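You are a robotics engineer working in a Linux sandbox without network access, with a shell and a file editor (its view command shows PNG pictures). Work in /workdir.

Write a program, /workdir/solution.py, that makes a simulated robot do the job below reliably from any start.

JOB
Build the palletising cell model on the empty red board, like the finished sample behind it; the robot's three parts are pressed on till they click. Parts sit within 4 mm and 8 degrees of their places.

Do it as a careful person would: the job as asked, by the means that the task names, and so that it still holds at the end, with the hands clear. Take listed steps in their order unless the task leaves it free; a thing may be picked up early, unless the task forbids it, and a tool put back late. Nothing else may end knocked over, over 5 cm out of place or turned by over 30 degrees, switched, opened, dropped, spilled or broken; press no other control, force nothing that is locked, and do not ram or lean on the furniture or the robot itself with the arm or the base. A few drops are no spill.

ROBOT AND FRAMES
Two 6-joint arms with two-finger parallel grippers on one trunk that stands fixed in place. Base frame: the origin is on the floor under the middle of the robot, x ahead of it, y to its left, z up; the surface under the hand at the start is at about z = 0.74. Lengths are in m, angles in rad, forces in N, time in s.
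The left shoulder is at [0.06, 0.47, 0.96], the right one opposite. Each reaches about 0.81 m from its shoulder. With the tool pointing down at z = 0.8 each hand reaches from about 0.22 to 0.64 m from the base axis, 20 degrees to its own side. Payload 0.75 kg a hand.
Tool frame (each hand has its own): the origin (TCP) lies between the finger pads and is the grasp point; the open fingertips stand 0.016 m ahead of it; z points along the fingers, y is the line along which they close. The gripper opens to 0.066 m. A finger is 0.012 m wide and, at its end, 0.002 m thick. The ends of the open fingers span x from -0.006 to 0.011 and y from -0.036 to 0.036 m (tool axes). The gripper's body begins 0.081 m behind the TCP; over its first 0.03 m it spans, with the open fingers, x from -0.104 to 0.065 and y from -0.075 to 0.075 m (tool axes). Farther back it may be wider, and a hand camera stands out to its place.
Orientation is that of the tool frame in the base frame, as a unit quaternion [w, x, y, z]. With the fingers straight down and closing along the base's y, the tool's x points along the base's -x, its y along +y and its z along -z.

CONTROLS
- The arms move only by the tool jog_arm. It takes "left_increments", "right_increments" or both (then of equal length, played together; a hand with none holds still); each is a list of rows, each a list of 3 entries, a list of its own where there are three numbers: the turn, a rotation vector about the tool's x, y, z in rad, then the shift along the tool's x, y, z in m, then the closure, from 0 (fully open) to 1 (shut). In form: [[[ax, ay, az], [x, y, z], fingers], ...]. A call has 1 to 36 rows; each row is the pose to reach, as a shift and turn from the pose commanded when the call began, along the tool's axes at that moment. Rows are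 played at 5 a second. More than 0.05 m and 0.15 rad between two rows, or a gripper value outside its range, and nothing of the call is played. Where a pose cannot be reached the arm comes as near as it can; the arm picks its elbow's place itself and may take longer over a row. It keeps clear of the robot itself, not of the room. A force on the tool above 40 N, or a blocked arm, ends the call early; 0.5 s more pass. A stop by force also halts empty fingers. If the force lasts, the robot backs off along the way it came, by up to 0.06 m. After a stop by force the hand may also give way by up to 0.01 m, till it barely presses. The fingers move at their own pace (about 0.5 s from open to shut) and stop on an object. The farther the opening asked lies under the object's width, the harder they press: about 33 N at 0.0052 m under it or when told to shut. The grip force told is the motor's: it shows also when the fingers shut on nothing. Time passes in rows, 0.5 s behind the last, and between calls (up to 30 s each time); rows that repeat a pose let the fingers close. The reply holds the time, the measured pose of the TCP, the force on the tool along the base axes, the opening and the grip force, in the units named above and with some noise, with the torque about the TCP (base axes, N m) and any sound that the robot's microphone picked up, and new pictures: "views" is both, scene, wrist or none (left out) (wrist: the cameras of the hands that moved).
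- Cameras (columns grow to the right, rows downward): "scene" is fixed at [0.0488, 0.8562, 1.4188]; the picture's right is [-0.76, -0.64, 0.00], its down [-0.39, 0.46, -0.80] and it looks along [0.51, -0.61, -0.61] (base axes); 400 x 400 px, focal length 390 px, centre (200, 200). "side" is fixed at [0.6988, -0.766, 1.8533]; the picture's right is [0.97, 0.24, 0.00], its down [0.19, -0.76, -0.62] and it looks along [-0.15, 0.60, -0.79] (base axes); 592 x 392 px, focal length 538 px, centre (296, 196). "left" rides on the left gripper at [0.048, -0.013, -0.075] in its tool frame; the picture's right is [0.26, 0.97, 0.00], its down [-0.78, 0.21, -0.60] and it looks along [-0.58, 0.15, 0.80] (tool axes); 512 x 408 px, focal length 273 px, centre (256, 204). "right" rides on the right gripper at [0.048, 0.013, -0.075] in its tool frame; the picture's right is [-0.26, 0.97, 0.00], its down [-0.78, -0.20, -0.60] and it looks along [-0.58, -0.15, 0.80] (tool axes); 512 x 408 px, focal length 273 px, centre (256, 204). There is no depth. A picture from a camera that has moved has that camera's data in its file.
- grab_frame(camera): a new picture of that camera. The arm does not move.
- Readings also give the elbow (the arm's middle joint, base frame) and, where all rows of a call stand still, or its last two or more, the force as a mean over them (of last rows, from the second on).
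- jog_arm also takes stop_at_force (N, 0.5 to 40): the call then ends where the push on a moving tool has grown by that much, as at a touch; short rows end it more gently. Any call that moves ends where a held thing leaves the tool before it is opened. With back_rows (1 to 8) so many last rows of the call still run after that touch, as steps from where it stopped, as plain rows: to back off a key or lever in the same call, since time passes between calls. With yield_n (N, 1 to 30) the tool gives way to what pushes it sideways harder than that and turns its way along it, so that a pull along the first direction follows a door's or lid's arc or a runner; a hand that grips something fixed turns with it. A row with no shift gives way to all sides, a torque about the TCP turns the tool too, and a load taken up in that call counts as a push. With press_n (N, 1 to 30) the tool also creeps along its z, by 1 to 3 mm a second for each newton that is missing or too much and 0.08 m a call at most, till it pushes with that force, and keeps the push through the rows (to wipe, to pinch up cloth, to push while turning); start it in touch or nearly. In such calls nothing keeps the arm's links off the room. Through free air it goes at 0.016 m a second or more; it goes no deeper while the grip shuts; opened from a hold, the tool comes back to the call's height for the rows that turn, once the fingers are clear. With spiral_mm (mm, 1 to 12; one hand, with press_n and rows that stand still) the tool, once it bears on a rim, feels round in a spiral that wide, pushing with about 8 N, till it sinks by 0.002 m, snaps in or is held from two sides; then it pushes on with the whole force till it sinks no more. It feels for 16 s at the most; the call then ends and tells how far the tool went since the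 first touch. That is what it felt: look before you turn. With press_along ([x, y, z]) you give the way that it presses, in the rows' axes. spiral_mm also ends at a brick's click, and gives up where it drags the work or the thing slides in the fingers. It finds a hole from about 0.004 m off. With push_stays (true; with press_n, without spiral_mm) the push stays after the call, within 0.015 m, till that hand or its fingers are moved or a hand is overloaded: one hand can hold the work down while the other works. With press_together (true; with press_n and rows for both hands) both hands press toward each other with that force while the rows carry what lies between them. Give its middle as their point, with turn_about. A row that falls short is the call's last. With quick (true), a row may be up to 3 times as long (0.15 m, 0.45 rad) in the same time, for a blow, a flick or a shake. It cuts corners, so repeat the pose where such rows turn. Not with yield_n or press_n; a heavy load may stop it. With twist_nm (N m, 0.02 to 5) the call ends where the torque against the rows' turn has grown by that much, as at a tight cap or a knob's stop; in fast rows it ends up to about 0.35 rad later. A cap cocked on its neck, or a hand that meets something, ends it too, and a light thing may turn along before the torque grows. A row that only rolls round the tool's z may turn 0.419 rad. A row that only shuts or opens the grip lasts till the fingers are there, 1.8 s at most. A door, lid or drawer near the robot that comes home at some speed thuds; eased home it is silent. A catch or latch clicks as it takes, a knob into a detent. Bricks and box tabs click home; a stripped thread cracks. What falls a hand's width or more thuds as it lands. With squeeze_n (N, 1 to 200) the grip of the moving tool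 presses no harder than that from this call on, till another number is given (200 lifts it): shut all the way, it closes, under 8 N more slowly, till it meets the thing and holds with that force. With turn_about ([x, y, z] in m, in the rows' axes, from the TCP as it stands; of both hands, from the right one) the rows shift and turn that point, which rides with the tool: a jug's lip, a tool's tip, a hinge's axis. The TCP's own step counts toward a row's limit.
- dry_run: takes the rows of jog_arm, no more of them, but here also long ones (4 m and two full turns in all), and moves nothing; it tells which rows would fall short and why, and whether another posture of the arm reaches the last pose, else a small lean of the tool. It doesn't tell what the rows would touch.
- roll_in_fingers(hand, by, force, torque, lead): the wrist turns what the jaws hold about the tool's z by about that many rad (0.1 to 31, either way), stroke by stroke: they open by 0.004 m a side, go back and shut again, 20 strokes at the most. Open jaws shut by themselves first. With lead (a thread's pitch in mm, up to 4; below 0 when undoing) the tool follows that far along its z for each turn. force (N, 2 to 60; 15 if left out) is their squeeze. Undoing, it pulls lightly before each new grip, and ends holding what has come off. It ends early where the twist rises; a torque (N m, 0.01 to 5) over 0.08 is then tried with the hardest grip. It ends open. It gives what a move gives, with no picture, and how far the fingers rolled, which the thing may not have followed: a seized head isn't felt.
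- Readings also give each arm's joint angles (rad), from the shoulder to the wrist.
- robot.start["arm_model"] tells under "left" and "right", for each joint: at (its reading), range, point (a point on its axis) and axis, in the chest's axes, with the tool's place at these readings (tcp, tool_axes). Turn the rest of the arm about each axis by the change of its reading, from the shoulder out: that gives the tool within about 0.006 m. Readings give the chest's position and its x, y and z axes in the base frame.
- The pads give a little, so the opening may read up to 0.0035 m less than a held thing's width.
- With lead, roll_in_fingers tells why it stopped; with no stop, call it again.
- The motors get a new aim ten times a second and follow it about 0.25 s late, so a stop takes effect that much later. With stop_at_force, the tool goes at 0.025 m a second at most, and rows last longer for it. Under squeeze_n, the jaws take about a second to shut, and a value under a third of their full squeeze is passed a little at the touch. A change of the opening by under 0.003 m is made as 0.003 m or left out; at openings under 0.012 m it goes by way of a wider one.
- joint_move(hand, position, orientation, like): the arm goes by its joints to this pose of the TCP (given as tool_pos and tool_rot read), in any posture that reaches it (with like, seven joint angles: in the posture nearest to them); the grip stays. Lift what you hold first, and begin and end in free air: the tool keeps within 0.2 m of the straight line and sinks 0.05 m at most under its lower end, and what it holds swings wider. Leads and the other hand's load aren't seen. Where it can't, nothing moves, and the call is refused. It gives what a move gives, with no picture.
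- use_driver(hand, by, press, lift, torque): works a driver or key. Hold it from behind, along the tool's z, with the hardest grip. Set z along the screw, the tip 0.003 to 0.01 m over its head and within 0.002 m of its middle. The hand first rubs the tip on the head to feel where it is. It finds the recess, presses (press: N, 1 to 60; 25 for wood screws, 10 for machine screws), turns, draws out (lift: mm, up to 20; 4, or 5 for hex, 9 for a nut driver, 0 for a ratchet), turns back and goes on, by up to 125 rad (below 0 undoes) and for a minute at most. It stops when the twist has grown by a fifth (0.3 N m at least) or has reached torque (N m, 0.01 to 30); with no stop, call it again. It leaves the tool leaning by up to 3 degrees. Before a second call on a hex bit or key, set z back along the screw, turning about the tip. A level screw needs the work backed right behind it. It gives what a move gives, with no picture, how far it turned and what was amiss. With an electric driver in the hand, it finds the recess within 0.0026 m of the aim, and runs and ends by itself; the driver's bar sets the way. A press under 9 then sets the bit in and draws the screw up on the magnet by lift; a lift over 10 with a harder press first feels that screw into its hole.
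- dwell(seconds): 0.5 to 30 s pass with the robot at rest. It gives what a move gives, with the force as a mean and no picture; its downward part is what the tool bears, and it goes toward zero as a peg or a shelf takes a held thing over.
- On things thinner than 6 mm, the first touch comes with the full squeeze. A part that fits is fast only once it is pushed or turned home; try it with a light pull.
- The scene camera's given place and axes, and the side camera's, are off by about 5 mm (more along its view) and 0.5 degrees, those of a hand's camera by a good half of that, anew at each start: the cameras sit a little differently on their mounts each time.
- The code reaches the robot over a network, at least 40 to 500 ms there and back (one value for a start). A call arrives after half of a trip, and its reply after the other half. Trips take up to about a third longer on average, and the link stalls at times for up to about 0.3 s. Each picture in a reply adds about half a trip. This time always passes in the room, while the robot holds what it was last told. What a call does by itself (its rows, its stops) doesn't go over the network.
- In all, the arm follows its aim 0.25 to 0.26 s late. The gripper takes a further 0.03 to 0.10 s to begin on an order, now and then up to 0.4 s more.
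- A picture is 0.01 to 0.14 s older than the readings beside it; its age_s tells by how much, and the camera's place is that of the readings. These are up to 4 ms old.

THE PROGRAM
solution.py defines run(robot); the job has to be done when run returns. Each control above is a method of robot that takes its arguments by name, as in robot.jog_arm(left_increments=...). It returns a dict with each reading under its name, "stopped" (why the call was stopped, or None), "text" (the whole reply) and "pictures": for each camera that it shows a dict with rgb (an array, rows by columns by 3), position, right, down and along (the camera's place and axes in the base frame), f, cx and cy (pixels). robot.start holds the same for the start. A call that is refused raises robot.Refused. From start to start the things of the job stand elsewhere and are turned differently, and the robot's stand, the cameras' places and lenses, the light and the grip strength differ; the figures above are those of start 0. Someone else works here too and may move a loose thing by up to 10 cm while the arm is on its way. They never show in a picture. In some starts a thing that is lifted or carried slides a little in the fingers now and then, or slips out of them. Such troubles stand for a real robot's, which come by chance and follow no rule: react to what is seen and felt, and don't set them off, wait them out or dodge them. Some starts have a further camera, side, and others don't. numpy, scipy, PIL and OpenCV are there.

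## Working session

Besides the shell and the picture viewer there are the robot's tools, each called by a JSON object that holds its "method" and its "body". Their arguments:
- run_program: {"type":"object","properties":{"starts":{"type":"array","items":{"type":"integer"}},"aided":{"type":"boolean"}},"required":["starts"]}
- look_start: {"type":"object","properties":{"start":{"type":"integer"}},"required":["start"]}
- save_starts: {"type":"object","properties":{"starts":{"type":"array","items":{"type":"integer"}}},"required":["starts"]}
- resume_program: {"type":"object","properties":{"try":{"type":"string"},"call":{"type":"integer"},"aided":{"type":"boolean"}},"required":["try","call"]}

Start 0 reads:
time_s: 0.0
left_tool_pos: [0.3574, 0.218, 1.0009]
left_tool_rot: [-0.003, 0.0, 1.0, 0.003]
left_contact_force: [0.4, -0.4, 0.4]
left_moment: [-0.03, -0.03, -0.03]
left_width: 0.066
left_gripper_force: 0.1
left_joint angles: [0.703, 0.122, 0.0, 1.614, 0.0, 1.414, 0.702]
left_elbow: [0.1332, 0.4078, 1.25]
right_tool_pos: [0.2769, -0.0859, 1.0823]
right_tool_rot: [-0.003, 0.001, 1.0, -0.005]
right_contact_force: [-0.6, -1.0, -0.1]
right_moment: [-0.03, 0.04, 0.01]
right_width: 0.066
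right_gripper_force: 0.2
right_joint angles: [1.056, 0.311, 0.0, 1.077, 0.0, 1.766, 1.058]
right_elbow: [0.1329, -0.341, 1.227]
chest position: [0.0001, -0.0, 0.9599]
chest axes: [[1.0, 0.0004, 0.0], [-0.0004, 1.0, 0.0], [0.0, 0.0, 1.0]]
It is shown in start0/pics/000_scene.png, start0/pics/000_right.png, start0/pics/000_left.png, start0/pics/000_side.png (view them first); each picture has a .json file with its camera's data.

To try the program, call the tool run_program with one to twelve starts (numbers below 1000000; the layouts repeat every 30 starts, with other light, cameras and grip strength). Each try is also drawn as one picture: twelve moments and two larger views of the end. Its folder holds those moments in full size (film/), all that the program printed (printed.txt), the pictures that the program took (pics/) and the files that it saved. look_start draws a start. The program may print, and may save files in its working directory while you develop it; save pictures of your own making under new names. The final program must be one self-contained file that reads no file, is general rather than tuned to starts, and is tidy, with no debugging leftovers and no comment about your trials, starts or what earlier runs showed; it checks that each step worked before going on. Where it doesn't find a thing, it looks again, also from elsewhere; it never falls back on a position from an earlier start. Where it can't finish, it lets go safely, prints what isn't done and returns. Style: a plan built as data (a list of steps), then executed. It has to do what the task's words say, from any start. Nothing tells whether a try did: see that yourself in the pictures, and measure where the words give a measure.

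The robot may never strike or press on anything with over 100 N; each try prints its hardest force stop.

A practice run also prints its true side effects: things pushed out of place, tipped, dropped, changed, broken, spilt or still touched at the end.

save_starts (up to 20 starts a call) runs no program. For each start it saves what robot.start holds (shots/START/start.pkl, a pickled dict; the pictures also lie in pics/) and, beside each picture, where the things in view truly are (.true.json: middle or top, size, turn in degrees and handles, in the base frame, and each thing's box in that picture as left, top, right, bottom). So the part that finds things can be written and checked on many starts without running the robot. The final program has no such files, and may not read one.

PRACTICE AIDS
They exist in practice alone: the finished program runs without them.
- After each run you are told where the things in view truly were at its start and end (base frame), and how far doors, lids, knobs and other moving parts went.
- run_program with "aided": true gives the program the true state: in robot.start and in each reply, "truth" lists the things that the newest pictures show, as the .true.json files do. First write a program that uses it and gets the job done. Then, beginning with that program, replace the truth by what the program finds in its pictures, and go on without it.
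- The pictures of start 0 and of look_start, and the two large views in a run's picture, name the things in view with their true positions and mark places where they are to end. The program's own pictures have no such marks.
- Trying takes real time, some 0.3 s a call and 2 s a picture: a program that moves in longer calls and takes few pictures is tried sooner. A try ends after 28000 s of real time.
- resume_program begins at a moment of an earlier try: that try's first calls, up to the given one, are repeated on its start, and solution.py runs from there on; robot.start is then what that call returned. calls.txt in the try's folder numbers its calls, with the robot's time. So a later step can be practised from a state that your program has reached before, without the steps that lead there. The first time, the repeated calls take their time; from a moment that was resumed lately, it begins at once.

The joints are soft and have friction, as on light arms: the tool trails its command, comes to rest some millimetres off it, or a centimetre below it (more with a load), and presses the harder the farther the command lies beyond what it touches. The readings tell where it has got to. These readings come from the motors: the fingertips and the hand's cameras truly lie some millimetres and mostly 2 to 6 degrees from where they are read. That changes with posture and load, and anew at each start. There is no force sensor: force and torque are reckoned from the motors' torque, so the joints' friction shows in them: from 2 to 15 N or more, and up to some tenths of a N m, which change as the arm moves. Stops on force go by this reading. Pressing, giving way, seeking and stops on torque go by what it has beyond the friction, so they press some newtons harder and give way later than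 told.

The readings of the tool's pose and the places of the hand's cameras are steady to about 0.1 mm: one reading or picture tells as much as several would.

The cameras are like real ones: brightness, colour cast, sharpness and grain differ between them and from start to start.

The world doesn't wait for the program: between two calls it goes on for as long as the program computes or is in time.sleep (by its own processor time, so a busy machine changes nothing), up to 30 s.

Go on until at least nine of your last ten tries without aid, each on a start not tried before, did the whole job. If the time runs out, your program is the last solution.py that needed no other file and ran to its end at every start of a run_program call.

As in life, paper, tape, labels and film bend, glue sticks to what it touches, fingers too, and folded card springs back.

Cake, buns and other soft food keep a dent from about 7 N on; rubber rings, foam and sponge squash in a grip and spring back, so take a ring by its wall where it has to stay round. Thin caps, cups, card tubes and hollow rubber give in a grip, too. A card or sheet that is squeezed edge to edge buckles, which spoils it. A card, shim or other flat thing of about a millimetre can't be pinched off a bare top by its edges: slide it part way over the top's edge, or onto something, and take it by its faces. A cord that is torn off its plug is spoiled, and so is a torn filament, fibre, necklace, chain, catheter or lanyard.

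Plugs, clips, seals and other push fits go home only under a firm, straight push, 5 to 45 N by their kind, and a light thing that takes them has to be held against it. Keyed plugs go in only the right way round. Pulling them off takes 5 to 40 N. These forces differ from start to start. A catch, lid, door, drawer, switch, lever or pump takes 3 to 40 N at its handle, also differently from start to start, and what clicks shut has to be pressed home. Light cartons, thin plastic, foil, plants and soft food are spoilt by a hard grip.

```bash
cd /workdir; ls -laR . | head -50; cat start0/pics/*.json; nproc; free -g; python3 -c "import sys, numpy, scipy, cv2; print(sys.version, numpy.__version__, scipy.__version__, cv2.__version__)"
```

```text
.:
total 16
drwxr-xr-x  4 agent agent 4096 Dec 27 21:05 .
drwxr-xr-x 22 root  root  4096 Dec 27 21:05 ..
drwxr-xr-x  2 agent agent 4096 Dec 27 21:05 pics
drwxr-xr-x  3 agent agent 4096 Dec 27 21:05 start0

./pics:
total 8
drwxr-xr-x 2 agent agent 4096 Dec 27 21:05 .
drwxr-xr-x 4 agent agent 4096 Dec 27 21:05 ..

./start0:
total 12
drwxr-xr-x 3 agent agent 4096 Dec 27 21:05 .
drwxr-xr-x 4 agent agent 4096 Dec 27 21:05 ..
drwxr-xr-x 2 agent agent 4096 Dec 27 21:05 pics

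./start0/pics:
total 1196
drwxr-xr-x 2 agent agent   4096 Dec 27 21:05 .
drwxr-xr-x 3 agent agent   4096 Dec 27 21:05 ..
-rw-r--r-- 1 agent agent    198 Jan  1  1970 000_left.json
-rw-r--r-- 1 agent agent 330780 Jan  1  1970 000_left.png
-rw-r--r-- 1 agent agent    201 Jan  1  1970 000_right.json
-rw-r--r-- 1 agent agent 293369 Jan  1  1970 000_right.png
-rw-r--r-- 1 agent agent    198 Jan  1  1970 000_scene.json
-rw-r--r-- 1 agent agent 241972 Jan  1  1970 000_scene.png
-rw-r--r-- 1 agent agent    197 Jan  1  1970 000_side.json
-rw-r--r-- 1 agent agent 326484 Jan  1  1970 000_side.png
{"position": [0.3095, 0.2048, 1.0756], "right": [-0.2562, 0.9666, 0.0083], "down": [0.7788, 0.2013, 0.5941], "along": [0.5726, 0.1587, -0.8044], "f": 272.7, "cx": 256.0, "cy": 204.0, "age_s": 0.018}{"position": [0.2295, -0.0728, 1.1569], "right": [0.2567, 0.9665, -0.0113], "down": [0.7784, -0.1998, 0.5952], "along": [0.5729, -0.1616, -0.8035], "f": 272.7, "cx": 256.0, "cy": 204.0, "age_s": 0.037}{"position": [0.0488, 0.8562, 1.4188], "right": [-0.7648, -0.6442, 0.0], "down": [-0.3908, 0.4639, -0.795], "along": [0.5122, -0.6081, -0.6066], "f": 389.9, "cx": 200.0, "cy": 200.0, "age_s": 0.091}{"position": [0.6988, -0.766, 1.8533], "right": [0.9711, 0.2388, 0.0], "down": [0.1879, -0.7641, -0.6172], "along": [-0.1474, 0.5993, -0.7868], "f": 538.5, "cx": 296.0, "cy": 196.0, "age_s": 0.072}2
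               total        used        free      shared  buff/cache   available
Mem:               3           0           3           0           0           3
Swap:              0           0           0
3.13.15 (main, Aug  5 2026, 12:25:43) [GCC 15.3.0] 2.3.5 1.16.1 4.12.0
```

View /workdir/start0/pics/000_scene.png

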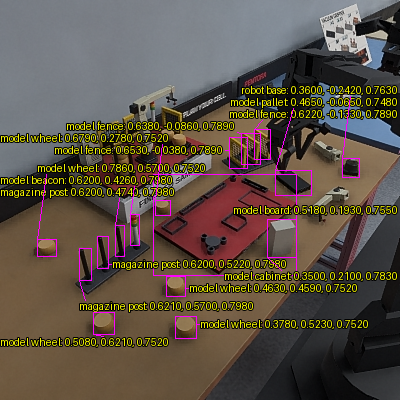

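View /workdir/start0/pics/000_right.png

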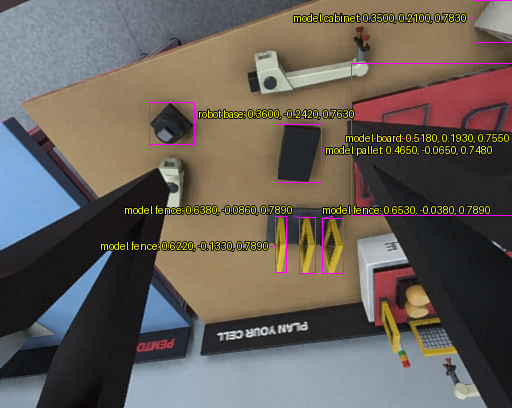

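View /workdir/start0/pics/000_left.png

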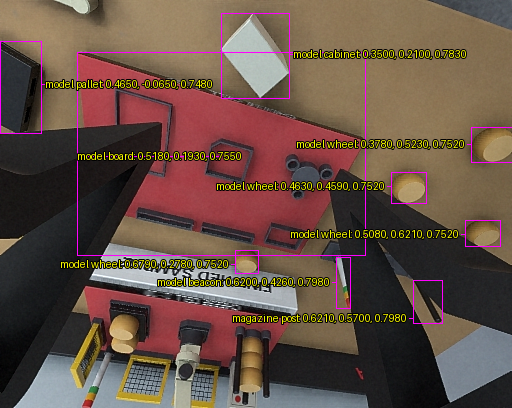

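View /workdir/start0/pics/000_side.png

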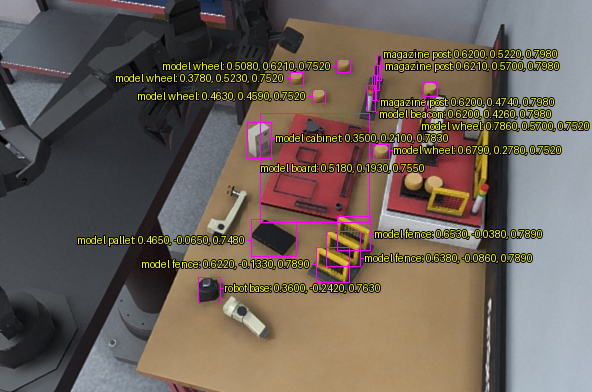

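{"method": "save_starts", "body": {"starts": [0,1,2,3,4,5,6,7,8,9,10,11,12,13,14,15,16,17,18,19]}}

```text
shots/0: start.pkl, pics/000_scene.true.json, pics/000_right.true.json, pics/000_left.true.json, pics/000_side.true.json
shots/1: start.pkl, pics/000_scene.true.json, pics/000_right.true.json, pics/000_left.true.json, pics/000_side.true.json
shots/2: start.pkl, pics/000_scene.true.json, pics/000_right.true.json, pics/000_left.true.json, pics/000_side.true.json
shots/3: start.pkl, pics/000_scene.true.json, pics/000_right.true.json, pics/000_left.true.json, pics/000_side.true.json
shots/4: start.pkl, pics/000_scene.true.json, pics/000_right.true.json, pics/000_left.true.json, pics/000_side.true.json
shots/5: start.pkl, pics/000_scene.true.json, pics/000_right.true.json, pics/000_left.true.json, pics/000_side.true.json
shots/6: start.pkl, pics/000_scene.true.json, pics/000_right.true.json, pics/000_left.true.json, pics/000_side.true.json
shots/7: start.pkl, pics/000_scene.true.json, pics/000_right.true.json, pics/000_left.true.json, pics/000_side.true.json
shots/8: start.pkl, pics/000_scene.true.json, pics/000_right.true.json, pics/000_left.true.json, pics/000_side.true.json
shots/9: start.pkl, pics/000_scene.true.json, pics/000_right.true.json, pics/000_left.true.json, pics/000_side.true.json
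shots/10: start.pkl, pics/000_scene.true.json, pics/000_right.true.json, pics/000_left.true.json, pics/000_side.true.json
shots/11: start.pkl, pics/000_scene.true.json, pics/000_right.true.json, pics/000_left.true.json, pics/000_side.true.json
shots/12: start.pkl, pics/000_scene.true.json, pics/000_right.true.json, pics/000_left.true.json, pics/000_side.true.json
shots/13: start.pkl, pics/000_scene.true.json, pics/000_right.true.json, pics/000_left.true.json, pics/000_side.true.json
shots/14: start.pkl, pics/000_scene.true.json, pics/000_right.true.json, pics/000_left.true.json, pics/000_side.true.json
shots/15: start.pkl, pics/000_scene.true.json, pics/000_right.true.json, pics/000_left.true.json, pics/000_side.true.json
shots/16: start.pkl, pics/000_scene.true.json, pics/000_right.true.json, pics/000_left.true.json, pics/000_side.true.json
shots/17: start.pkl, pics/000_scene.true.json, pics/000_right.true.json, pics/000_left.true.json, pics/000_side.true.json
shots/18: start.pkl, pics/000_scene.true.json, pics/000_right.true.json, pics/000_left.true.json, pics/000_side.true.json
shots/19: start.pkl, pics/000_scene.true.json, pics/000_right.true.json, pics/000_left.true.json, pics/000_side.true.json
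```

{"method": "save_starts", "body": {"starts": [20,21,22,23,24,25,26,27,28,29]}}

```text
shots/20: start.pkl, pics/000_scene.true.json, pics/000_right.true.json, pics/000_left.true.json, pics/000_side.true.json
shots/21: start.pkl, pics/000_scene.true.json, pics/000_right.true.json, pics/000_left.true.json, pics/000_side.true.json
shots/22: start.pkl, pics/000_scene.true.json, pics/000_right.true.json, pics/000_left.true.json, pics/000_side.true.json
shots/23: start.pkl, pics/000_scene.true.json, pics/000_right.true.json, pics/000_left.true.json, pics/000_side.true.json
shots/24: start.pkl, pics/000_scene.true.json, pics/000_right.true.json, pics/000_left.true.json, pics/000_side.true.json
shots/25: start.pkl, pics/000_scene.true.json, pics/000_right.true.json, pics/000_left.true.json, pics/000_side.true.json
shots/26: start.pkl, pics/000_scene.true.json, pics/000_right.true.json, pics/000_left.true.json, pics/000_side.true.json
shots/27: start.pkl, pics/000_scene.true.json, pics/000_right.true.json, pics/000_left.true.json, pics/000_side.true.json
shots/28: start.pkl, pics/000_scene.true.json, pics/000_right.true.json, pics/000_left.true.json, pics/000_side.true.json
shots/29: start.pkl, pics/000_scene.true.json, pics/000_right.true.json, pics/000_left.true.json, pics/000_side.true.json
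```

```bash
cd /workdir; ls shots/0 shots/0/pics; for c in scene side; do echo $c; cat shots/0/pics/000_$c.true.json; echo; done; python3 -c "
import pickle
d=pickle.load(open('shots/0/start.pkl','rb'))
for k,v in d.items():
    if k=='pictures':
        for c,p in v.items(): print(c,{a:(b.shape if a=='rgb' else b) for a,b in p.items()})
    else: print(k,repr(v))
"
```

```text
shots/0:
pics
start.pkl

shots/0/pics:
000_left.json
000_left.png
000_left.true.json
000_right.json
000_right.png
000_right.true.json
000_scene.json
000_scene.png
000_scene.true.json
000_side.json
000_side.png
000_side.true.json
scene
{"time_s": 0.0, "things": [{"name": "model board", "centre": [0.518, 0.193, 0.755], "size": [0.34, 0.22, 0.03], "yaw": -92.0, "tilt": 0, "foot_top_z": [0.74, 0.77], "box": [153, 174, 296, 275]}, {"name": "magazine post", "centre": [0.621, 0.57, 0.798], "size": [0.01, 0.01, 0.1], "yaw": -90.0, "tilt": 0, "foot_top_z": [0.748, 0.848], "box": [79, 248, 91, 280]}, {"name": "model fence", "centre": [0.653, -0.038, 0.789], "size": [0.078, 0.009, 0.082], "yaw": -18.0, "tilt": 0, "foot_top_z": [0.748, 0.83], "box": [229, 137, 247, 168]}, {"name": "magazine post", "centre": [0.62, 0.522, 0.798], "size": [0.01, 0.01, 0.1], "yaw": -90.0, "tilt": 0, "foot_top_z": [0.748, 0.848], "box": [97, 236, 108, 268]}, {"name": "model fence", "centre": [0.638, -0.086, 0.789], "size": [0.078, 0.009, 0.082], "yaw": -18.0, "tilt": 0, "foot_top_z": [0.748, 0.83], "box": [241, 133, 260, 164]}, {"name": "magazine post", "centre": [0.62, 0.474, 0.798], "size": [0.01, 0.01, 0.1], "yaw": -90.0, "tilt": 0, "foot_top_z": [0.748, 0.848], "box": [115, 225, 124, 256]}, {"name": "model fence", "centre": [0.622, -0.133, 0.789], "size": [0.078, 0.009, 0.082], "yaw": -18.0, "tilt": 0, "foot_top_z": [0.748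, 0.83], "box": [254, 129, 270, 159]}, {"name": "model beacon", "centre": [0.62, 0.426, 0.798], "size": [0.015, 0.015, 0.1], "yaw": -90.0, "tilt": 0, "foot_top_z": [0.748, 0.848], "box": [130, 214, 139, 245]}, {"name": "model pallet", "centre": [0.465, -0.065, 0.748], "size": [0.056, 0.096, 0.016], "yaw": -111.0, "tilt": 0, "foot_top_z": [0.74, 0.756], "box": [275, 170, 311, 195]}, {"name": "model cabinet", "centre": [0.35, 0.21, 0.783], "size": [0.05, 0.032, 0.086], "yaw": 55.0, "tilt": 0, "foot_top_z": [0.74, 0.826], "box": [267, 219, 296, 257]}, {"name": "model wheel", "centre": [0.463, 0.459, 0.752], "size": [0.041, 0.041, 0.024], "yaw": 120.0, "tilt": 0, "foot_top_z": [0.74, 0.764], "box": [166, 276, 185, 296]}, {"name": "model wheel", "centre": [0.786, 0.57, 0.752], "size": [0.041, 0.041, 0.024], "yaw": -126.0, "tilt": 0, "foot_top_z": [0.74, 0.764], "box": [37, 239, 56, 256]}, {"name": "model wheel", "centre": [0.679, 0.278, 0.752], "size": [0.041, 0.041, 0.024], "yaw": 33.0, "tilt": 0, "foot_top_z": [0.74, 0.764], "box": [155, 200, 170, 215]}, {"name": "model wheel", "centre": [0.508, 0.621, 0.752], "size": [0.041, 0.041, 0.024], "yaw": -104.0, "tilt": 0, "foot_top_z": [0.74, 0.764], "box": [93, 312, 114, 334]}, {"name": "model wheel", "centre": [0.378, 0.523, 0.752], "size": [0.041, 0.041, 0.024], "yaw": 44.0, "tilt": 0, "foot_top_z": [0.74, 0.764], "box": [175, 316, 196, 338]}, {"name": "robot base", "centre": [0.36, -0.242, 0.763], "size": [0.046, 0.046, 0.047], "yaw": 24.0, "tilt": 0, "foot_top_z": [0.74, 0.787], "box": [342, 158, 359, 177]}]}
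side
{"time_s": 0.0, "things": [{"name": "model board", "centre": [0.518, 0.193, 0.755], "size": [0.34, 0.22, 0.03], "yaw": -92.0, "tilt": 0, "foot_top_z": [0.74, 0.77], "box": [260, 113, 369, 222]}, {"name": "magazine post", "centre": [0.621, 0.57, 0.798], "size": [0.01, 0.01, 0.1], "yaw": -90.0, "tilt": 0, "foot_top_z": [0.748, 0.848], "box": [377, 55, 381, 80]}, {"name": "model fence", "centre": [0.653, -0.038, 0.789], "size": [0.078, 0.009, 0.082], "yaw": -18.0, "tilt": 0, "foot_top_z": [0.748, 0.83], "box": [337, 216, 370, 250]}, {"name": "magazine post", "centre": [0.62, 0.522, 0.798], "size": [0.01, 0.01, 0.1], "yaw": -90.0, "tilt": 0, "foot_top_z": [0.748, 0.848], "box": [374, 65, 379, 90]}, {"name": "model fence", "centre": [0.638, -0.086, 0.789], "size": [0.078, 0.009, 0.082], "yaw": -18.0, "tilt": 0, "foot_top_z": [0.748, 0.83], "box": [326, 231, 360, 266]}, {"name": "magazine post", "centre": [0.62, 0.474, 0.798], "size": [0.01, 0.01, 0.1], "yaw": -90.0, "tilt": 0, "foot_top_z": [0.748, 0.848], "box": [372, 75, 376, 100]}, {"name": "model fence", "centre": [0.622, -0.133, 0.789], "size": [0.078, 0.009, 0.082], "yaw": -18.0, "tilt": 0, "foot_top_z": [0.748, 0.83], "box": [316, 247, 349, 282]}, {"name": "model beacon", "centre": [0.62, 0.426, 0.798], "size": [0.015, 0.015, 0.1], "yaw": -90.0, "tilt": 0, "foot_top_z": [0.748, 0.848], "box": [367, 85, 375, 111]}, {"name": "model pallet", "centre": [0.465, -0.065, 0.748], "size": [0.056, 0.096, 0.016], "yaw": -111.0, "tilt": 0, "foot_top_z": [0.74, 0.756], "box": [251, 219, 296, 256]}, {"name": "model cabinet", "centre": [0.35, 0.21, 0.783], "size": [0.05, 0.032, 0.086], "yaw": 55.0, "tilt": 0, "foot_top_z": [0.74, 0.826], "box": [247, 122, 271, 158]}, {"name": "model wheel", "centre": [0.463, 0.459, 0.752], "size":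 [0.041, 0.041, 0.024], "yaw": 120.0, "tilt": 0, "foot_top_z": [0.74, 0.764], "box": [312, 89, 325, 103]}, {"name": "model wheel", "centre": [0.786, 0.57, 0.752], "size": [0.041, 0.041, 0.024], "yaw": -126.0, "tilt": 0, "foot_top_z": [0.74, 0.764], "box": [423, 82, 437, 96]}, {"name": "model wheel", "centre": [0.679, 0.278, 0.752], "size": [0.041, 0.041, 0.024], "yaw": 33.0, "tilt": 0, "foot_top_z": [0.74, 0.764], "box": [373, 144, 389, 159]}, {"name": "model wheel", "centre": [0.508, 0.621, 0.752], "size": [0.041, 0.041, 0.024], "yaw": -104.0, "tilt": 0, "foot_top_z": [0.74, 0.764], "box": [337, 59, 350, 72]}, {"name": "model wheel", "centre": [0.378, 0.523, 0.752], "size": [0.041, 0.041, 0.024], "yaw": 44.0, "tilt": 0, "foot_top_z": [0.74, 0.764], "box": [290, 72, 303, 85]}, {"name": "robot base", "centre": [0.36, -0.242, 0.763], "size": [0.046, 0.046, 0.047], "yaw": 24.0, "tilt": 0, "foot_top_z": [0.74, 0.787], "box": [198, 277, 220, 303]}]}
stopped None
text 'time_s: 0.0\nleft_tool_pos: [0.3574, 0.218, 1.0009]\nleft_tool_rot: [-0.003, 0.0, 1.0, 0.003]\nleft_contact_force: [0.4, -0.4, 0.4]\nleft_moment: [-0.03, -0.03, -0.03]\nleft_width: 0.066\nleft_gripper_force: 0.1\nleft_joint angles: [0.703, 0.122, 0.0, 1.614, 0.0, 1.414, 0.702]\nleft_elbow: [0.1332, 0.4078, 1.25]\nright_tool_pos: [0.2769, -0.0859, 1.0823]\nright_tool_rot: [-0.003, 0.001, 1.0, -0.005]\nright_contact_force: [-0.6, -1.0, -0.1]\nright_moment: [-0.03, 0.04, 0.01]\nright_width: 0.066\nright_gripper_force: 0.2\nright_joint angles: [1.056, 0.311, 0.0, 1.077, 0.0, 1.766, 1.058]\nright_elbow: [0.1329, -0.341, 1.227]\nchest position: [0.0001, -0.0, 0.9599]\nchest axes: [[1.0, 0.0004, 0.0], [-0.0004, 1.0, 0.0], [0.0, 0.0, 1.0]]'
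time_s 0.0
left_tool_pos [0.3574, 0.218, 1.0009]
left_tool_rot [-0.003, 0.0, 1.0, 0.003]
left_contact_force [0.4, -0.4, 0.4]
left_moment [-0.03, -0.03, -0.03]
left_width 0.066
left_gripper_force 0.1
left_joint angles [0.703, 0.122, 0.0, 1.614, 0.0, 1.414, 0.702]
left_elbow [0.1332, 0.4078, 1.25]
right_tool_pos [0.2769, -0.0859, 1.0823]
right_tool_rot [-0.003, 0.001, 1.0, -0.005]
right_contact_force [-0.6, -1.0, -0.1]
right_moment [-0.03, 0.04, 0.01]
right_width 0.066
right_gripper_force 0.2
right_joint angles [1.056, 0.311, 0.0, 1.077, 0.0, 1.766, 1.058]
right_elbow [0.1329, -0.341, 1.227]
chest position [0.0001, -0.0, 0.9599]
chest axes [[1.0, 0.0004, 0.0], [-0.0004, 1.0, 0.0], [0.0, 0.0, 1.0]]
scene {'position': array([0.0488, 0.8562, 1.4188]), 'right': array([-0.7648, -0.6442,  0.    ]), 'down': array([-0.3908,  0.4639, -0.795 ]), 'along': array([ 0.5122, -0.6081, -0.6066]), 'f': 389.9, 'cx': 200.0, 'cy': 200.0, 'age_s': 0.091, 'rgb': (400, 400, 3)}
right {'position': array([ 0.2295, -0.0728,  1.1569]), 'right': array([ 0.2567,  0.9665, -0.0113]), 'down': array([ 0.7784, -0.1998,  0.5952]), 'along': array([ 0.5729, -0.1616, -0.8035]), 'f': 272.7, 'cx': 256.0, 'cy': 204.0, 'age_s': 0.037, 'rgb': (408, 512, 3)}
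left {'position': array([0.3095, 0.2048, 1.0756]), 'right': array([-0.2562,  0.9666,  0.0083]), 'down': array([0.7788, 0.2013, 0.5941]), 'along': array([ 0.5726,  0.1587, -0.8044]), 'f': 272.7, 'cx': 256.0, 'cy': 204.0, 'age_s': 0.018, 'rgb': (408, 512, 3)}
side {'position': array([ 0.6988, -0.766 ,  1.8533]), 'right': array([0.9711, 0.2388, 0.    ]), 'down': array([ 0.1879, -0.7641, -0.6172]), 'along': array([-0.1474,  0.5993, -0.7868]), 'f': 538.5, 'cx': 296.0, 'cy': 196.0, 'age_s': 0.072, 'rgb': (392, 592, 3)}
arm_model {'left': {'at': [0.70302, 0.12305, 0.0, 1.6146, -0.00087, 1.41372, 0.70232], 'range': [[-3.05433, 3.05433], [-1.81514, 1.22173], [0.0, 0.0], [0.03491, 3.10669], [-3.05433, 3.05433], [-1.8326, 2.19911], [-3.05433, 3.05433]], 'point': [[0.06, 0.47, -0.048], [0.06, 0.47, 0.0], [0.06, 0.47, 0.0], [0.1332, 0.408, 0.2904], [0.2836, 0.2805, 0.2572], [0.3589, 0.2167, 0.2406], [0.3581, 0.2175, 0.1359]], 'axis': [[0.0, 0.0, -1.0], [0.6465, 0.7629, 0.0], [0.0, 0.0, 0.0], [0.6465, 0.7629, 0.0], [-0.7523, 0.6376, 0.166], [0.6466, 0.7628, 0.0009], [0.0068, -0.0069, 1.0]], 'slides': [False, False, False, False, False, False, False], 'tcp': [0.3576, 0.2181, 0.0409], 'tool_axes': [[-1.0, 0.0, 0.006], [0.0001, 1.0, 0.0069], [-0.006, 0.0069, -1.0]]}, 'right': {'at': [1.05627, 0.31084, 0.0, 1.07687, 0.00035, 1.76662, 1.05697], 'range': [[-3.05433, 3.05433], [-1.81514, 1.22173], [0.0, 0.0], [0.03491, 3.10669], [-3.05433, 3.05433], [-1.8326, 2.19911], [-3.05433, 3.05433]], 'point': [[0.06, -0.47, -0.0481], [0.06, -0.47, 0.0], [0.06, -0.47, 0.0], [0.1331, -0.3408, 0.2674], [0.2299, -0.1696, 0.3038], [0.2782, -0.084, 0.322], [0.2776, -0.0851, 0.2173]], 'axis': [[0.0, 0.0, 1.0], [-0.8705, 0.4922, 0.0], [0.0, 0.0, 0.0], [-0.8705, 0.4922, 0.0], [0.4839, 0.856, 0.1821], [-0.8705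, 0.4921, 0.0004], [-0.0066, -0.0108, -0.9999]], 'slides': [False, False, False, False, False, False, False], 'tcp': [0.277, -0.0861, 0.1223], 'tool_axes': [[-1.0, 0.0014, 0.0058], [0.0013, 0.9999, -0.0108], [-0.0058, -0.0108, -0.9999]]}}
```

```bash
cd /workdir; mkdir -p dev view; cat > dev/ls_true.py <<'E'
import json,glob,sys
for s in map(int,sys.argv[1:]):
    seen={}
    for f in sorted(glob.glob(f'shots/{s}/pics/*.true.json')):
        for t in json.load(open(f))['things']:
            seen[(t['name'],tuple(t['centre']))]=t
    print('start',s,[f.split('_')[-1][:-4] for f in glob.glob(f'shots/{s}/pics/*.png')])
    for k,t in sorted(seen.items()):
        print('  ',{a:b for a,b in t.items() if a not in('box',)})
E
python3 dev/ls_true.py 0 1 2 3
cat > dev/mont.py <<'E'
import sys,cv2,numpy as np
def mont(files,out,cols,scale=1.0,labels=None):
    ims=[cv2.imread(f) if isinstance(f,str) else f for f in files]
    ims=[cv2.resize(i,None,fx=scale,fy=scale,interpolation=cv2.INTER_CUBIC) if scale!=1 else i for i in ims]
    h=max(i.shape[0] for i in ims);w=max(i.shape[1] for i in ims)
    rows=(len(ims)+cols-1)//cols
    M=np.zeros((rows*h,cols*w,3),np.uint8)
    for k,i in enumerate(ims):
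        r,c=divmod(k,cols);M[r*h:r*h+i.shape[0],c*w:c*w+i.shape[1]]=i
        if labels: cv2.putText(M,str(labels[k]),(c*w+3,r*h+14),0,0.5,(0,255,255),1)
    cv2.imwrite(out,M)
if __name__=='__main__':
    mont(sys.argv[4:],sys.argv[1],int(sys.argv[2]),float(sys.argv[3]),[f.split('/')[-3]+'/'+f.split('/')[-1][:-4] if f.count('/')>1 else f for f in sys.argv[4:]])
E
python3 dev/mont.py view/a.png 2 2 shots/0/pics/000_{scene,side,left,right}.png
```

```text
start 0 ['scene', 'left', 'right', 'side']
   {'name': 'magazine post', 'centre': [0.62, 0.474, 0.798], 'size': [0.01, 0.01, 0.1], 'yaw': -90.0, 'tilt': 0, 'foot_top_z': [0.748, 0.848]}
   {'name': 'magazine post', 'centre': [0.62, 0.522, 0.798], 'size': [0.01, 0.01, 0.1], 'yaw': -90.0, 'tilt': 0, 'foot_top_z': [0.748, 0.848]}
   {'name': 'magazine post', 'centre': [0.621, 0.57, 0.798], 'size': [0.01, 0.01, 0.1], 'yaw': -90.0, 'tilt': 0, 'foot_top_z': [0.748, 0.848]}
   {'name': 'model beacon', 'centre': [0.62, 0.426, 0.798], 'size': [0.015, 0.015, 0.1], 'yaw': -90.0, 'tilt': 0, 'foot_top_z': [0.748, 0.848]}
   {'name': 'model board', 'centre': [0.518, 0.193, 0.755], 'size': [0.34, 0.22, 0.03], 'yaw': -92.0, 'tilt': 0, 'foot_top_z': [0.74, 0.77]}
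   {'name': 'model cabinet', 'centre': [0.35, 0.21, 0.783], 'size': [0.05, 0.032, 0.086], 'yaw': 55.0, 'tilt': 0, 'foot_top_z': [0.74, 0.826]}
   {'name': 'model fence', 'centre': [0.622, -0.133, 0.789], 'size': [0.078, 0.009, 0.082], 'yaw': -18.0, 'tilt': 0, 'foot_top_z': [0.748, 0.83]}
   {'name': 'model fence', 'centre': [0.638, -0.086, 0.789], 'size': [0.078, 0.009, 0.082], 'yaw': -18.0, 'tilt': 0, 'foot_top_z': [0.748, 0.83]}
   {'name': 'model fence', 'centre': [0.653, -0.038, 0.789], 'size': [0.078, 0.009, 0.082], 'yaw': -18.0, 'tilt': 0, 'foot_top_z': [0.748, 0.83]}
   {'name': 'model pallet', 'centre': [0.465, -0.065, 0.748], 'size': [0.056, 0.096, 0.016], 'yaw': -111.0, 'tilt': 0, 'foot_top_z': [0.74, 0.756]}
   {'name': 'model wheel', 'centre': [0.378, 0.523, 0.752], 'size': [0.041, 0.041, 0.024], 'yaw': 44.0, 'tilt': 0, 'foot_top_z': [0.74, 0.764]}
   {'name': 'model wheel', 'centre': [0.463, 0.459, 0.752], 'size': [0.041, 0.041, 0.024], 'yaw': 120.0, 'tilt': 0, 'foot_top_z': [0.74, 0.764]}
   {'name': 'model wheel', 'centre': [0.508, 0.621, 0.752], 'size': [0.041, 0.041, 0.024], 'yaw': -104.0, 'tilt': 0, 'foot_top_z': [0.74, 0.764]}
   {'name': 'model wheel', 'centre': [0.679, 0.278, 0.752], 'size': [0.041, 0.041, 0.024], 'yaw': 33.0, 'tilt': 0, 'foot_top_z': [0.74, 0.764]}
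   {'name': 'model wheel', 'centre': [0.786, 0.57, 0.752], 'size': [0.041, 0.041, 0.024], 'yaw': -126.0, 'tilt': 0, 'foot_top_z': [0.74, 0.764]}
   {'name': 'robot base', 'centre': [0.36, -0.242, 0.763], 'size': [0.046, 0.046, 0.047], 'yaw': 24.0, 'tilt': 0, 'foot_top_z': [0.74, 0.787]}
start 1 ['scene', 'left', 'right', 'side']
   {'name': 'magazine post', 'centre': [0.578, 0.302, 0.798], 'size': [0.01, 0.01, 0.1], 'yaw': -93.0, 'tilt': 0, 'foot_top_z': [0.748, 0.848]}
   {'name': 'magazine post', 'centre': [0.58, 0.349, 0.798], 'size': [0.01, 0.01, 0.1], 'yaw': -93.0, 'tilt': 0, 'foot_top_z': [0.748, 0.848]}
   {'name': 'magazine post', 'centre': [0.583, 0.397, 0.798], 'size': [0.01, 0.01, 0.1], 'yaw': -93.0, 'tilt': 0, 'foot_top_z': [0.748, 0.848]}
   {'name': 'model beacon', 'centre': [0.575, 0.254, 0.798], 'size': [0.015, 0.015, 0.1], 'yaw': -93.0, 'tilt': 0, 'foot_top_z': [0.748, 0.848]}
   {'name': 'model board', 'centre': [0.469, 0.01, 0.755], 'size': [0.34, 0.22, 0.03], 'yaw': -89.0, 'tilt': 0, 'foot_top_z': [0.74, 0.77]}
   {'name': 'model cabinet', 'centre': [0.438, 0.286, 0.783], 'size': [0.05, 0.032, 0.086], 'yaw': 165.0, 'tilt': 0, 'foot_top_z': [0.74, 0.826]}
   {'name': 'model fence', 'centre': [0.571, -0.319, 0.789], 'size': [0.078, 0.009, 0.082], 'yaw': -23.0, 'tilt': 0, 'foot_top_z': [0.748, 0.83]}
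   {'name': 'model fence', 'centre': [0.59, -0.273, 0.789], 'size': [0.078, 0.009, 0.082], 'yaw': -23.0, 'tilt': 0, 'foot_top_z': [0.748, 0.83]}
   {'name': 'model fence', 'centre': [0.61, -0.227, 0.789], 'size': [0.078, 0.009, 0.082], 'yaw': -23.0, 'tilt': 0, 'foot_top_z': [0.748, 0.83]}
   {'name': 'model pallet', 'centre': [0.415, -0.288, 0.748], 'size': [0.056, 0.096, 0.016], 'yaw': -100.0, 'tilt': 0, 'foot_top_z': [0.74, 0.756]}
   {'name': 'model wheel', 'centre': [0.302, 0.08, 0.752], 'size': [0.041, 0.041, 0.024], 'yaw': 15.0, 'tilt': 0, 'foot_top_z': [0.74, 0.764]}
   {'name': 'model wheel', 'centre': [0.337, 0.304, 0.752], 'size': [0.041, 0.041, 0.024], 'yaw': -97.0, 'tilt': 0, 'foot_top_z': [0.74, 0.764]}
   {'name': 'model wheel', 'centre': [0.368, 0.442, 0.752], 'size': [0.041, 0.041, 0.024], 'yaw': 100.0, 'tilt': 0, 'foot_top_z': [0.74, 0.764]}
   {'name': 'model wheel', 'centre': [0.487, 0.358, 0.752], 'size': [0.041, 0.041, 0.024], 'yaw': 147.0, 'tilt': 0, 'foot_top_z': [0.74, 0.764]}
   {'name': 'model wheel', 'centre': [0.712, 0.37, 0.752], 'size': [0.041, 0.041, 0.024], 'yaw': 139.0, 'tilt': 0, 'foot_top_z': [0.74, 0.764]}
   {'name': 'robot base', 'centre': [0.287, -0.253, 0.763], 'size': [0.046, 0.046, 0.047], 'yaw': 136.0, 'tilt': 0, 'foot_top_z': [0.74, 0.787]}
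start 2 ['scene', 'left', 'right', 'side']
   {'name': 'magazine post', 'centre': [0.533, 0.482, 0.798], 'size': [0.01, 0.01, 0.1], 'yaw': -84.0, 'tilt': 0, 'foot_top_z': [0.748, 0.848]}
   {'name': 'magazine post', 'centre': [0.538, 0.434, 0.798], 'size': [0.01, 0.01, 0.1], 'yaw': -84.0, 'tilt': 0, 'foot_top_z': [0.748, 0.848]}
   {'name': 'magazine post', 'centre': [0.543, 0.386, 0.798], 'size': [0.01, 0.01, 0.1], 'yaw': -84.0, 'tilt': 0, 'foot_top_z': [0.748, 0.848]}
   {'name': 'model beacon', 'centre': [0.548, 0.338, 0.798], 'size': [0.015, 0.015, 0.1], 'yaw': -84.0, 'tilt': 0, 'foot_top_z': [0.748, 0.848]}
   {'name': 'model board', 'centre': [0.509, 0.029, 0.755], 'size': [0.34, 0.22, 0.03], 'yaw': -93.0, 'tilt': 0, 'foot_top_z': [0.74, 0.77]}
   {'name': 'model cabinet', 'centre': [0.329, 0.087, 0.783], 'size': [0.05, 0.032, 0.086], 'yaw': -140.0, 'tilt': 0, 'foot_top_z': [0.74, 0.826]}
   {'name': 'model fence', 'centre': [0.609, -0.296, 0.789], 'size': [0.078, 0.009, 0.082], 'yaw': -1.0, 'tilt': 0, 'foot_top_z': [0.748, 0.83]}
   {'name': 'model fence', 'centre': [0.61, -0.246, 0.789], 'size': [0.078, 0.009, 0.082], 'yaw': -1.0, 'tilt': 0, 'foot_top_z': [0.748, 0.83]}
   {'name': 'model fence', 'centre': [0.612, -0.196, 0.789], 'size': [0.078, 0.009, 0.082], 'yaw': -1.0, 'tilt': 0, 'foot_top_z': [0.748, 0.83]}
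   {'name': 'model pallet', 'centre': [0.492, -0.218, 0.748], 'size': [0.056, 0.096, 0.016], 'yaw': -98.0, 'tilt': 0, 'foot_top_z': [0.74, 0.756]}
   {'name': 'model wheel', 'centre': [0.342, 0.18, 0.752], 'size': [0.041, 0.041, 0.024], 'yaw': -132.0, 'tilt': 0, 'foot_top_z': [0.74, 0.764]}
   {'name': 'model wheel', 'centre': [0.369, 0.252, 0.752], 'size': [0.041, 0.041, 0.024], 'yaw': 65.0, 'tilt': 0, 'foot_top_z': [0.74, 0.764]}
   {'name': 'model wheel', 'centre': [0.493, 0.266, 0.752], 'size': [0.041, 0.041, 0.024], 'yaw': -61.0, 'tilt': 0, 'foot_top_z': [0.74, 0.764]}
   {'name': 'model wheel', 'centre': [0.57, 0.252, 0.752], 'size': [0.041, 0.041, 0.024], 'yaw': 81.0, 'tilt': 0, 'foot_top_z': [0.74, 0.764]}
   {'name': 'model wheel', 'centre': [0.674, 0.441, 0.752], 'size': [0.041, 0.041, 0.024], 'yaw': -141.0, 'tilt': 0, 'foot_top_z': [0.74, 0.764]}
   {'name': 'robot base', 'centre': [0.428, -0.309, 0.763], 'size': [0.046, 0.046, 0.047], 'yaw': 16.0, 'tilt': 0, 'foot_top_z': [0.74, 0.787]}
start 3 ['scene', 'left', 'right', 'side']
   {'name': 'magazine post', 'centre': [0.601, 0.408, 0.798], 'size': [0.01, 0.01, 0.1], 'yaw': -89.0, 'tilt': 0, 'foot_top_z': [0.748, 0.848]}
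   {'name': 'magazine post', 'centre': [0.602, 0.36, 0.798], 'size': [0.01, 0.01, 0.1], 'yaw': -89.0, 'tilt': 0, 'foot_top_z': [0.748, 0.848]}
   {'name': 'magazine post', 'centre': [0.603, 0.312, 0.798], 'size': [0.01, 0.01, 0.1], 'yaw': -89.0, 'tilt': 0, 'foot_top_z': [0.748, 0.848]}
   {'name': 'model beacon', 'centre': [0.604, 0.264, 0.798], 'size': [0.015, 0.015, 0.1], 'yaw': -89.0, 'tilt': 0, 'foot_top_z': [0.748, 0.848]}
   {'name': 'model board', 'centre': [0.531, 0.019, 0.755], 'size': [0.34, 0.22, 0.03], 'yaw': -85.0, 'tilt': 0, 'foot_top_z': [0.74, 0.77]}
   {'name': 'model cabinet', 'centre': [0.686, 0.284, 0.783], 'size': [0.05, 0.032, 0.086], 'yaw': -158.0, 'tilt': 0, 'foot_top_z': [0.74, 0.826]}
   {'name': 'model fence', 'centre': [0.623, -0.272, 0.789], 'size': [0.078, 0.009, 0.082], 'yaw': 5.0, 'tilt': 0, 'foot_top_z': [0.748, 0.83]}
   {'name': 'model fence', 'centre': [0.627, -0.322, 0.789], 'size': [0.078, 0.009, 0.082], 'yaw': 5.0, 'tilt': 0, 'foot_top_z': [0.748, 0.83]}
   {'name': 'model fence', 'centre': [0.631, -0.372, 0.789], 'size': [0.078, 0.009, 0.082], 'yaw': 5.0, 'tilt': 0, 'foot_top_z': [0.748, 0.83]}
   {'name': 'model pallet', 'centre': [0.49, -0.257, 0.748], 'size': [0.056, 0.096, 0.016], 'yaw': -103.0, 'tilt': 0, 'foot_top_z': [0.74, 0.756]}
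   {'name': 'model wheel', 'centre': [0.336, 0.285, 0.752], 'size': [0.041, 0.041, 0.024], 'yaw': 5.0, 'tilt': 0, 'foot_top_z': [0.74, 0.764]}
   {'name': 'model wheel', 'centre': [0.343, 0.449, 0.752], 'size': [0.041, 0.041, 0.024], 'yaw': 175.0, 'tilt': 0, 'foot_top_z': [0.74, 0.764]}
   {'name': 'model wheel', 'centre': [0.347, 0.137, 0.752], 'size': [0.041, 0.041, 0.024], 'yaw': 77.0, 'tilt': 0, 'foot_top_z': [0.74, 0.764]}
   {'name': 'model wheel', 'centre': [0.519, 0.447, 0.752], 'size': [0.041, 0.041, 0.024], 'yaw': 93.0, 'tilt': 0, 'foot_top_z': [0.74, 0.764]}
   {'name': 'model wheel', 'centre': [0.522, 0.358, 0.752], 'size': [0.041, 0.041, 0.024], 'yaw': 113.0, 'tilt': 0, 'foot_top_z': [0.74, 0.764]}
   {'name': 'robot base', 'centre': [0.343, -0.263, 0.763], 'size': [0.046, 0.046, 0.047], 'yaw': -32.0, 'tilt': 0, 'foot_top_z': [0.74, 0.787]}
```

View /workdir/view/a.png

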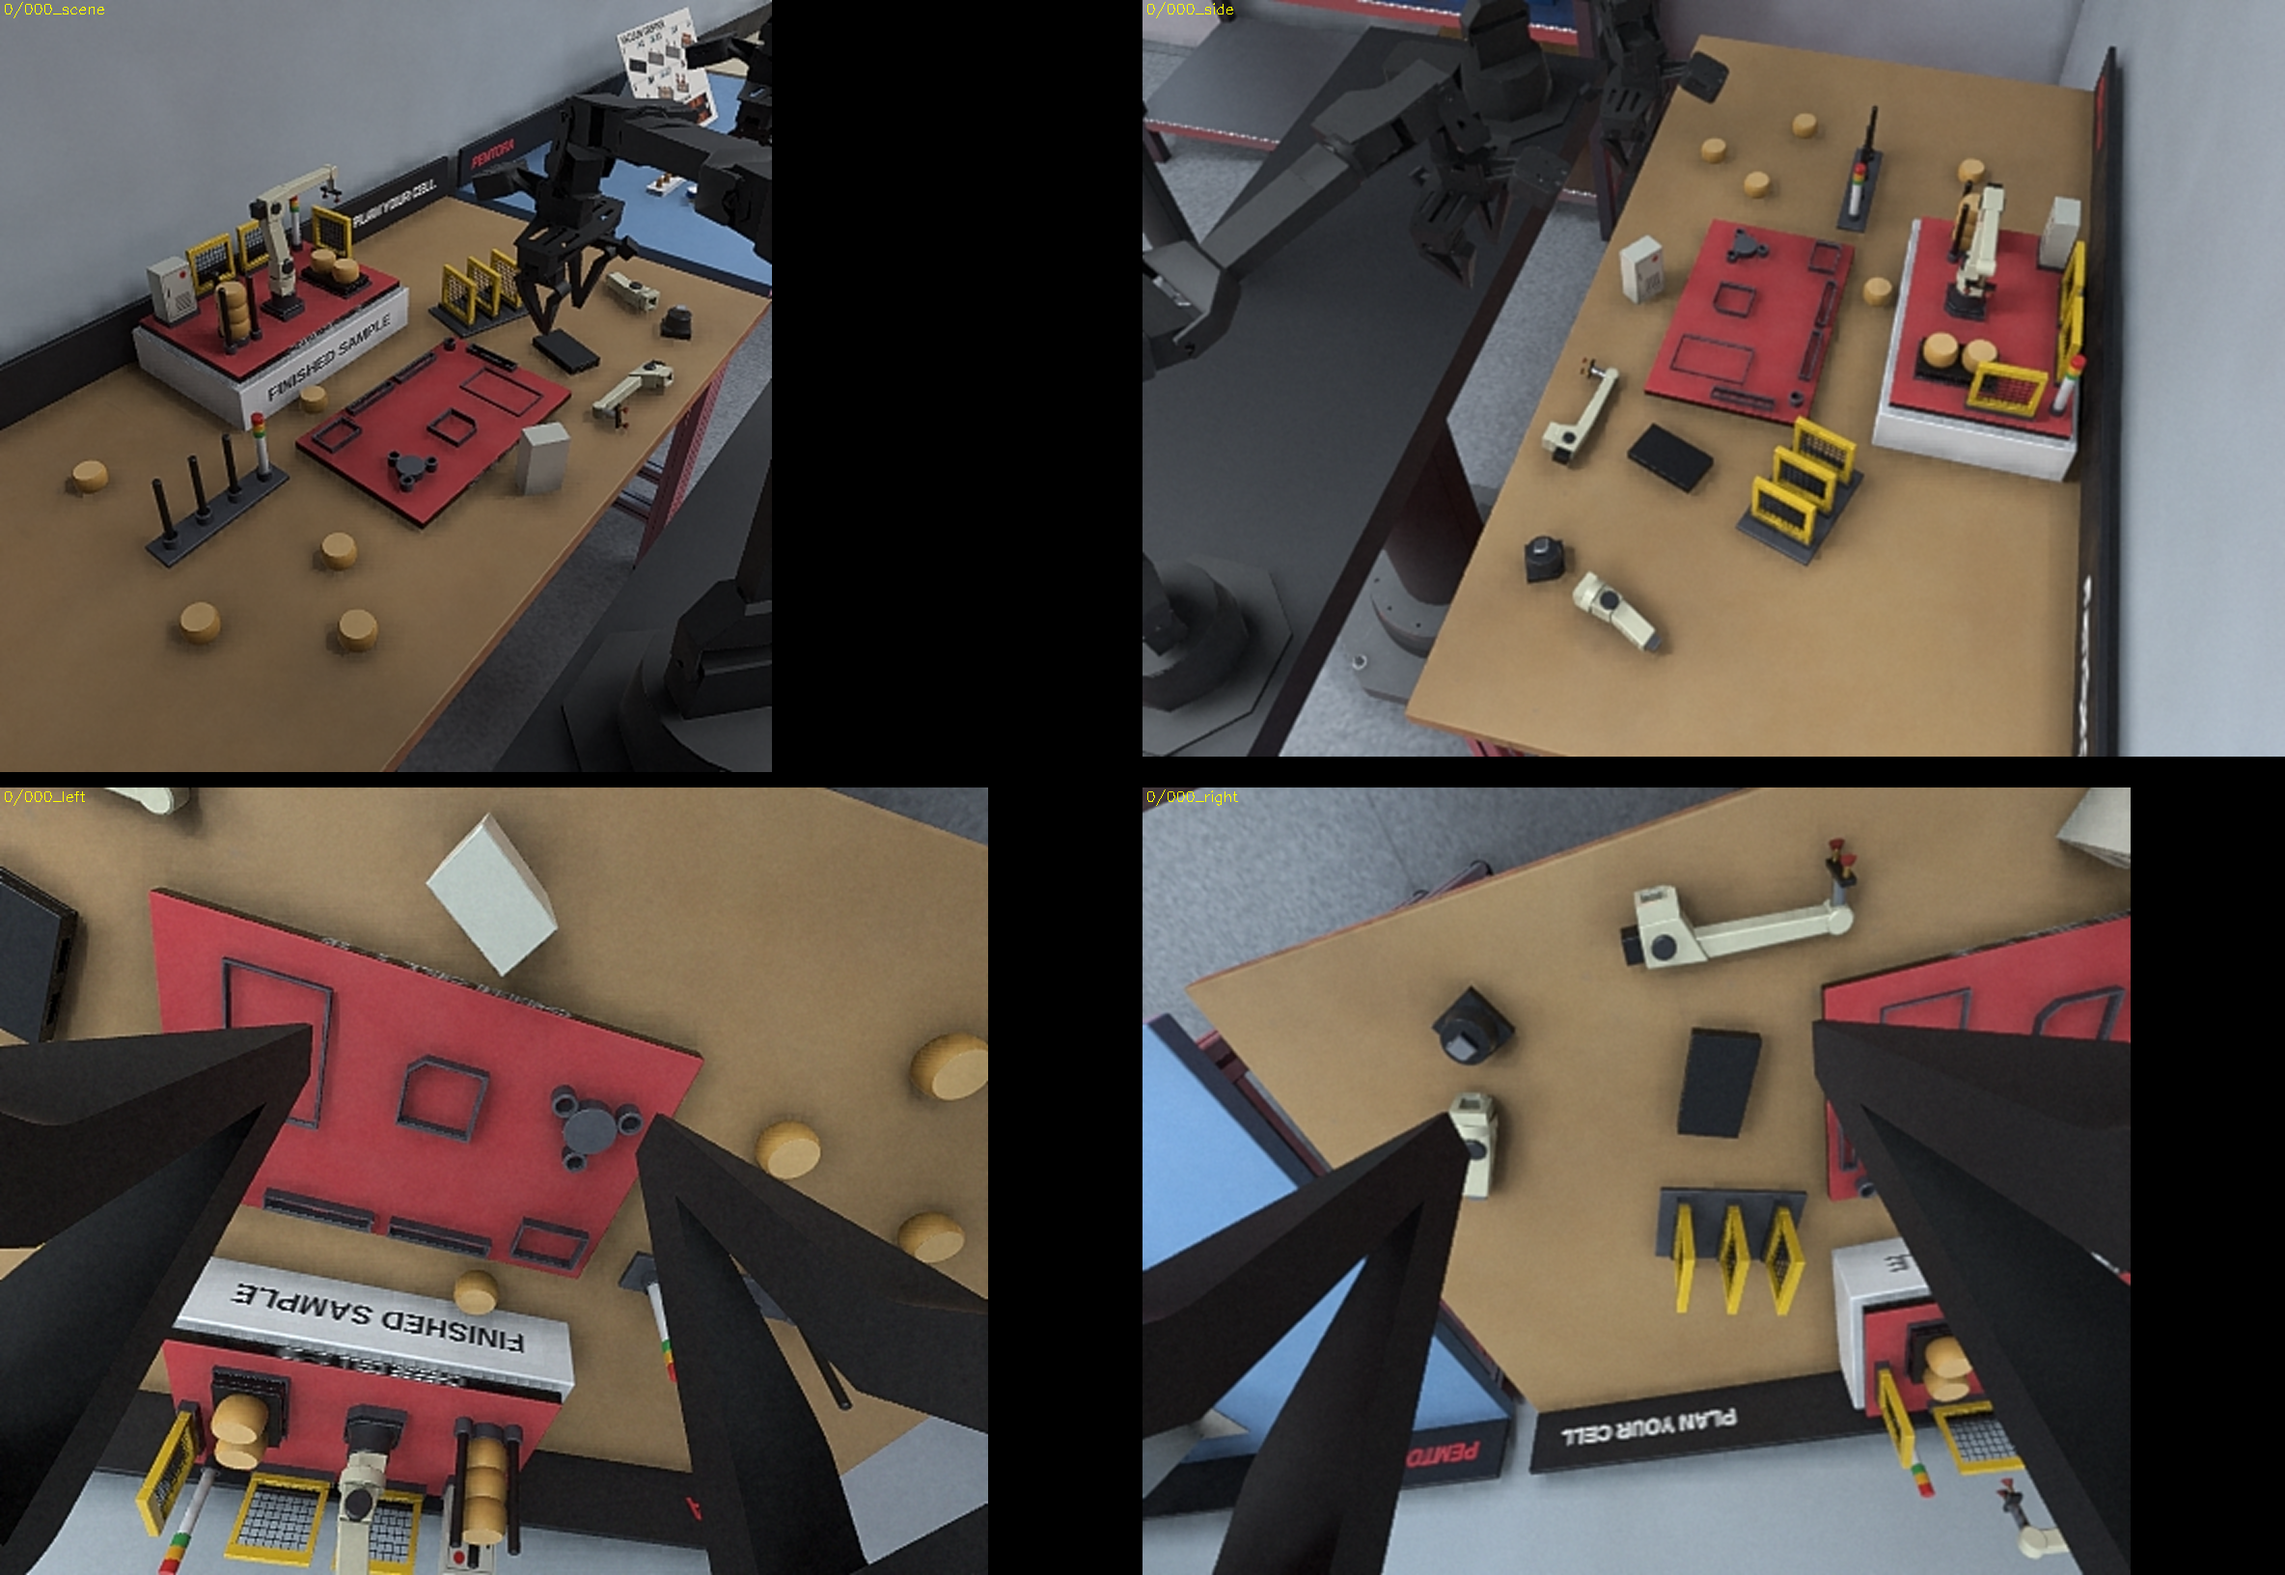

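```bash
cd /workdir; for s in $(seq 0 29); do ls shots/$s/pics/*.png | xargs -n1 basename | tr '\n' ' '; echo; done | sort | uniq -c; python3 dev/mont.py view/a.png 4 1 $(for s in 0 1 2 3 4 5 6 7 8 9 10 11 12 13 14 15; do echo shots/$s/pics/000_side.png; done);  python3 dev/mont.py view/b.png 5 1.15 $(for s in $(seq 0 19); do echo shots/$s/pics/000_scene.png; done)
```

```text
     30 000_left.png 000_right.png 000_scene.png 000_side.png 
```

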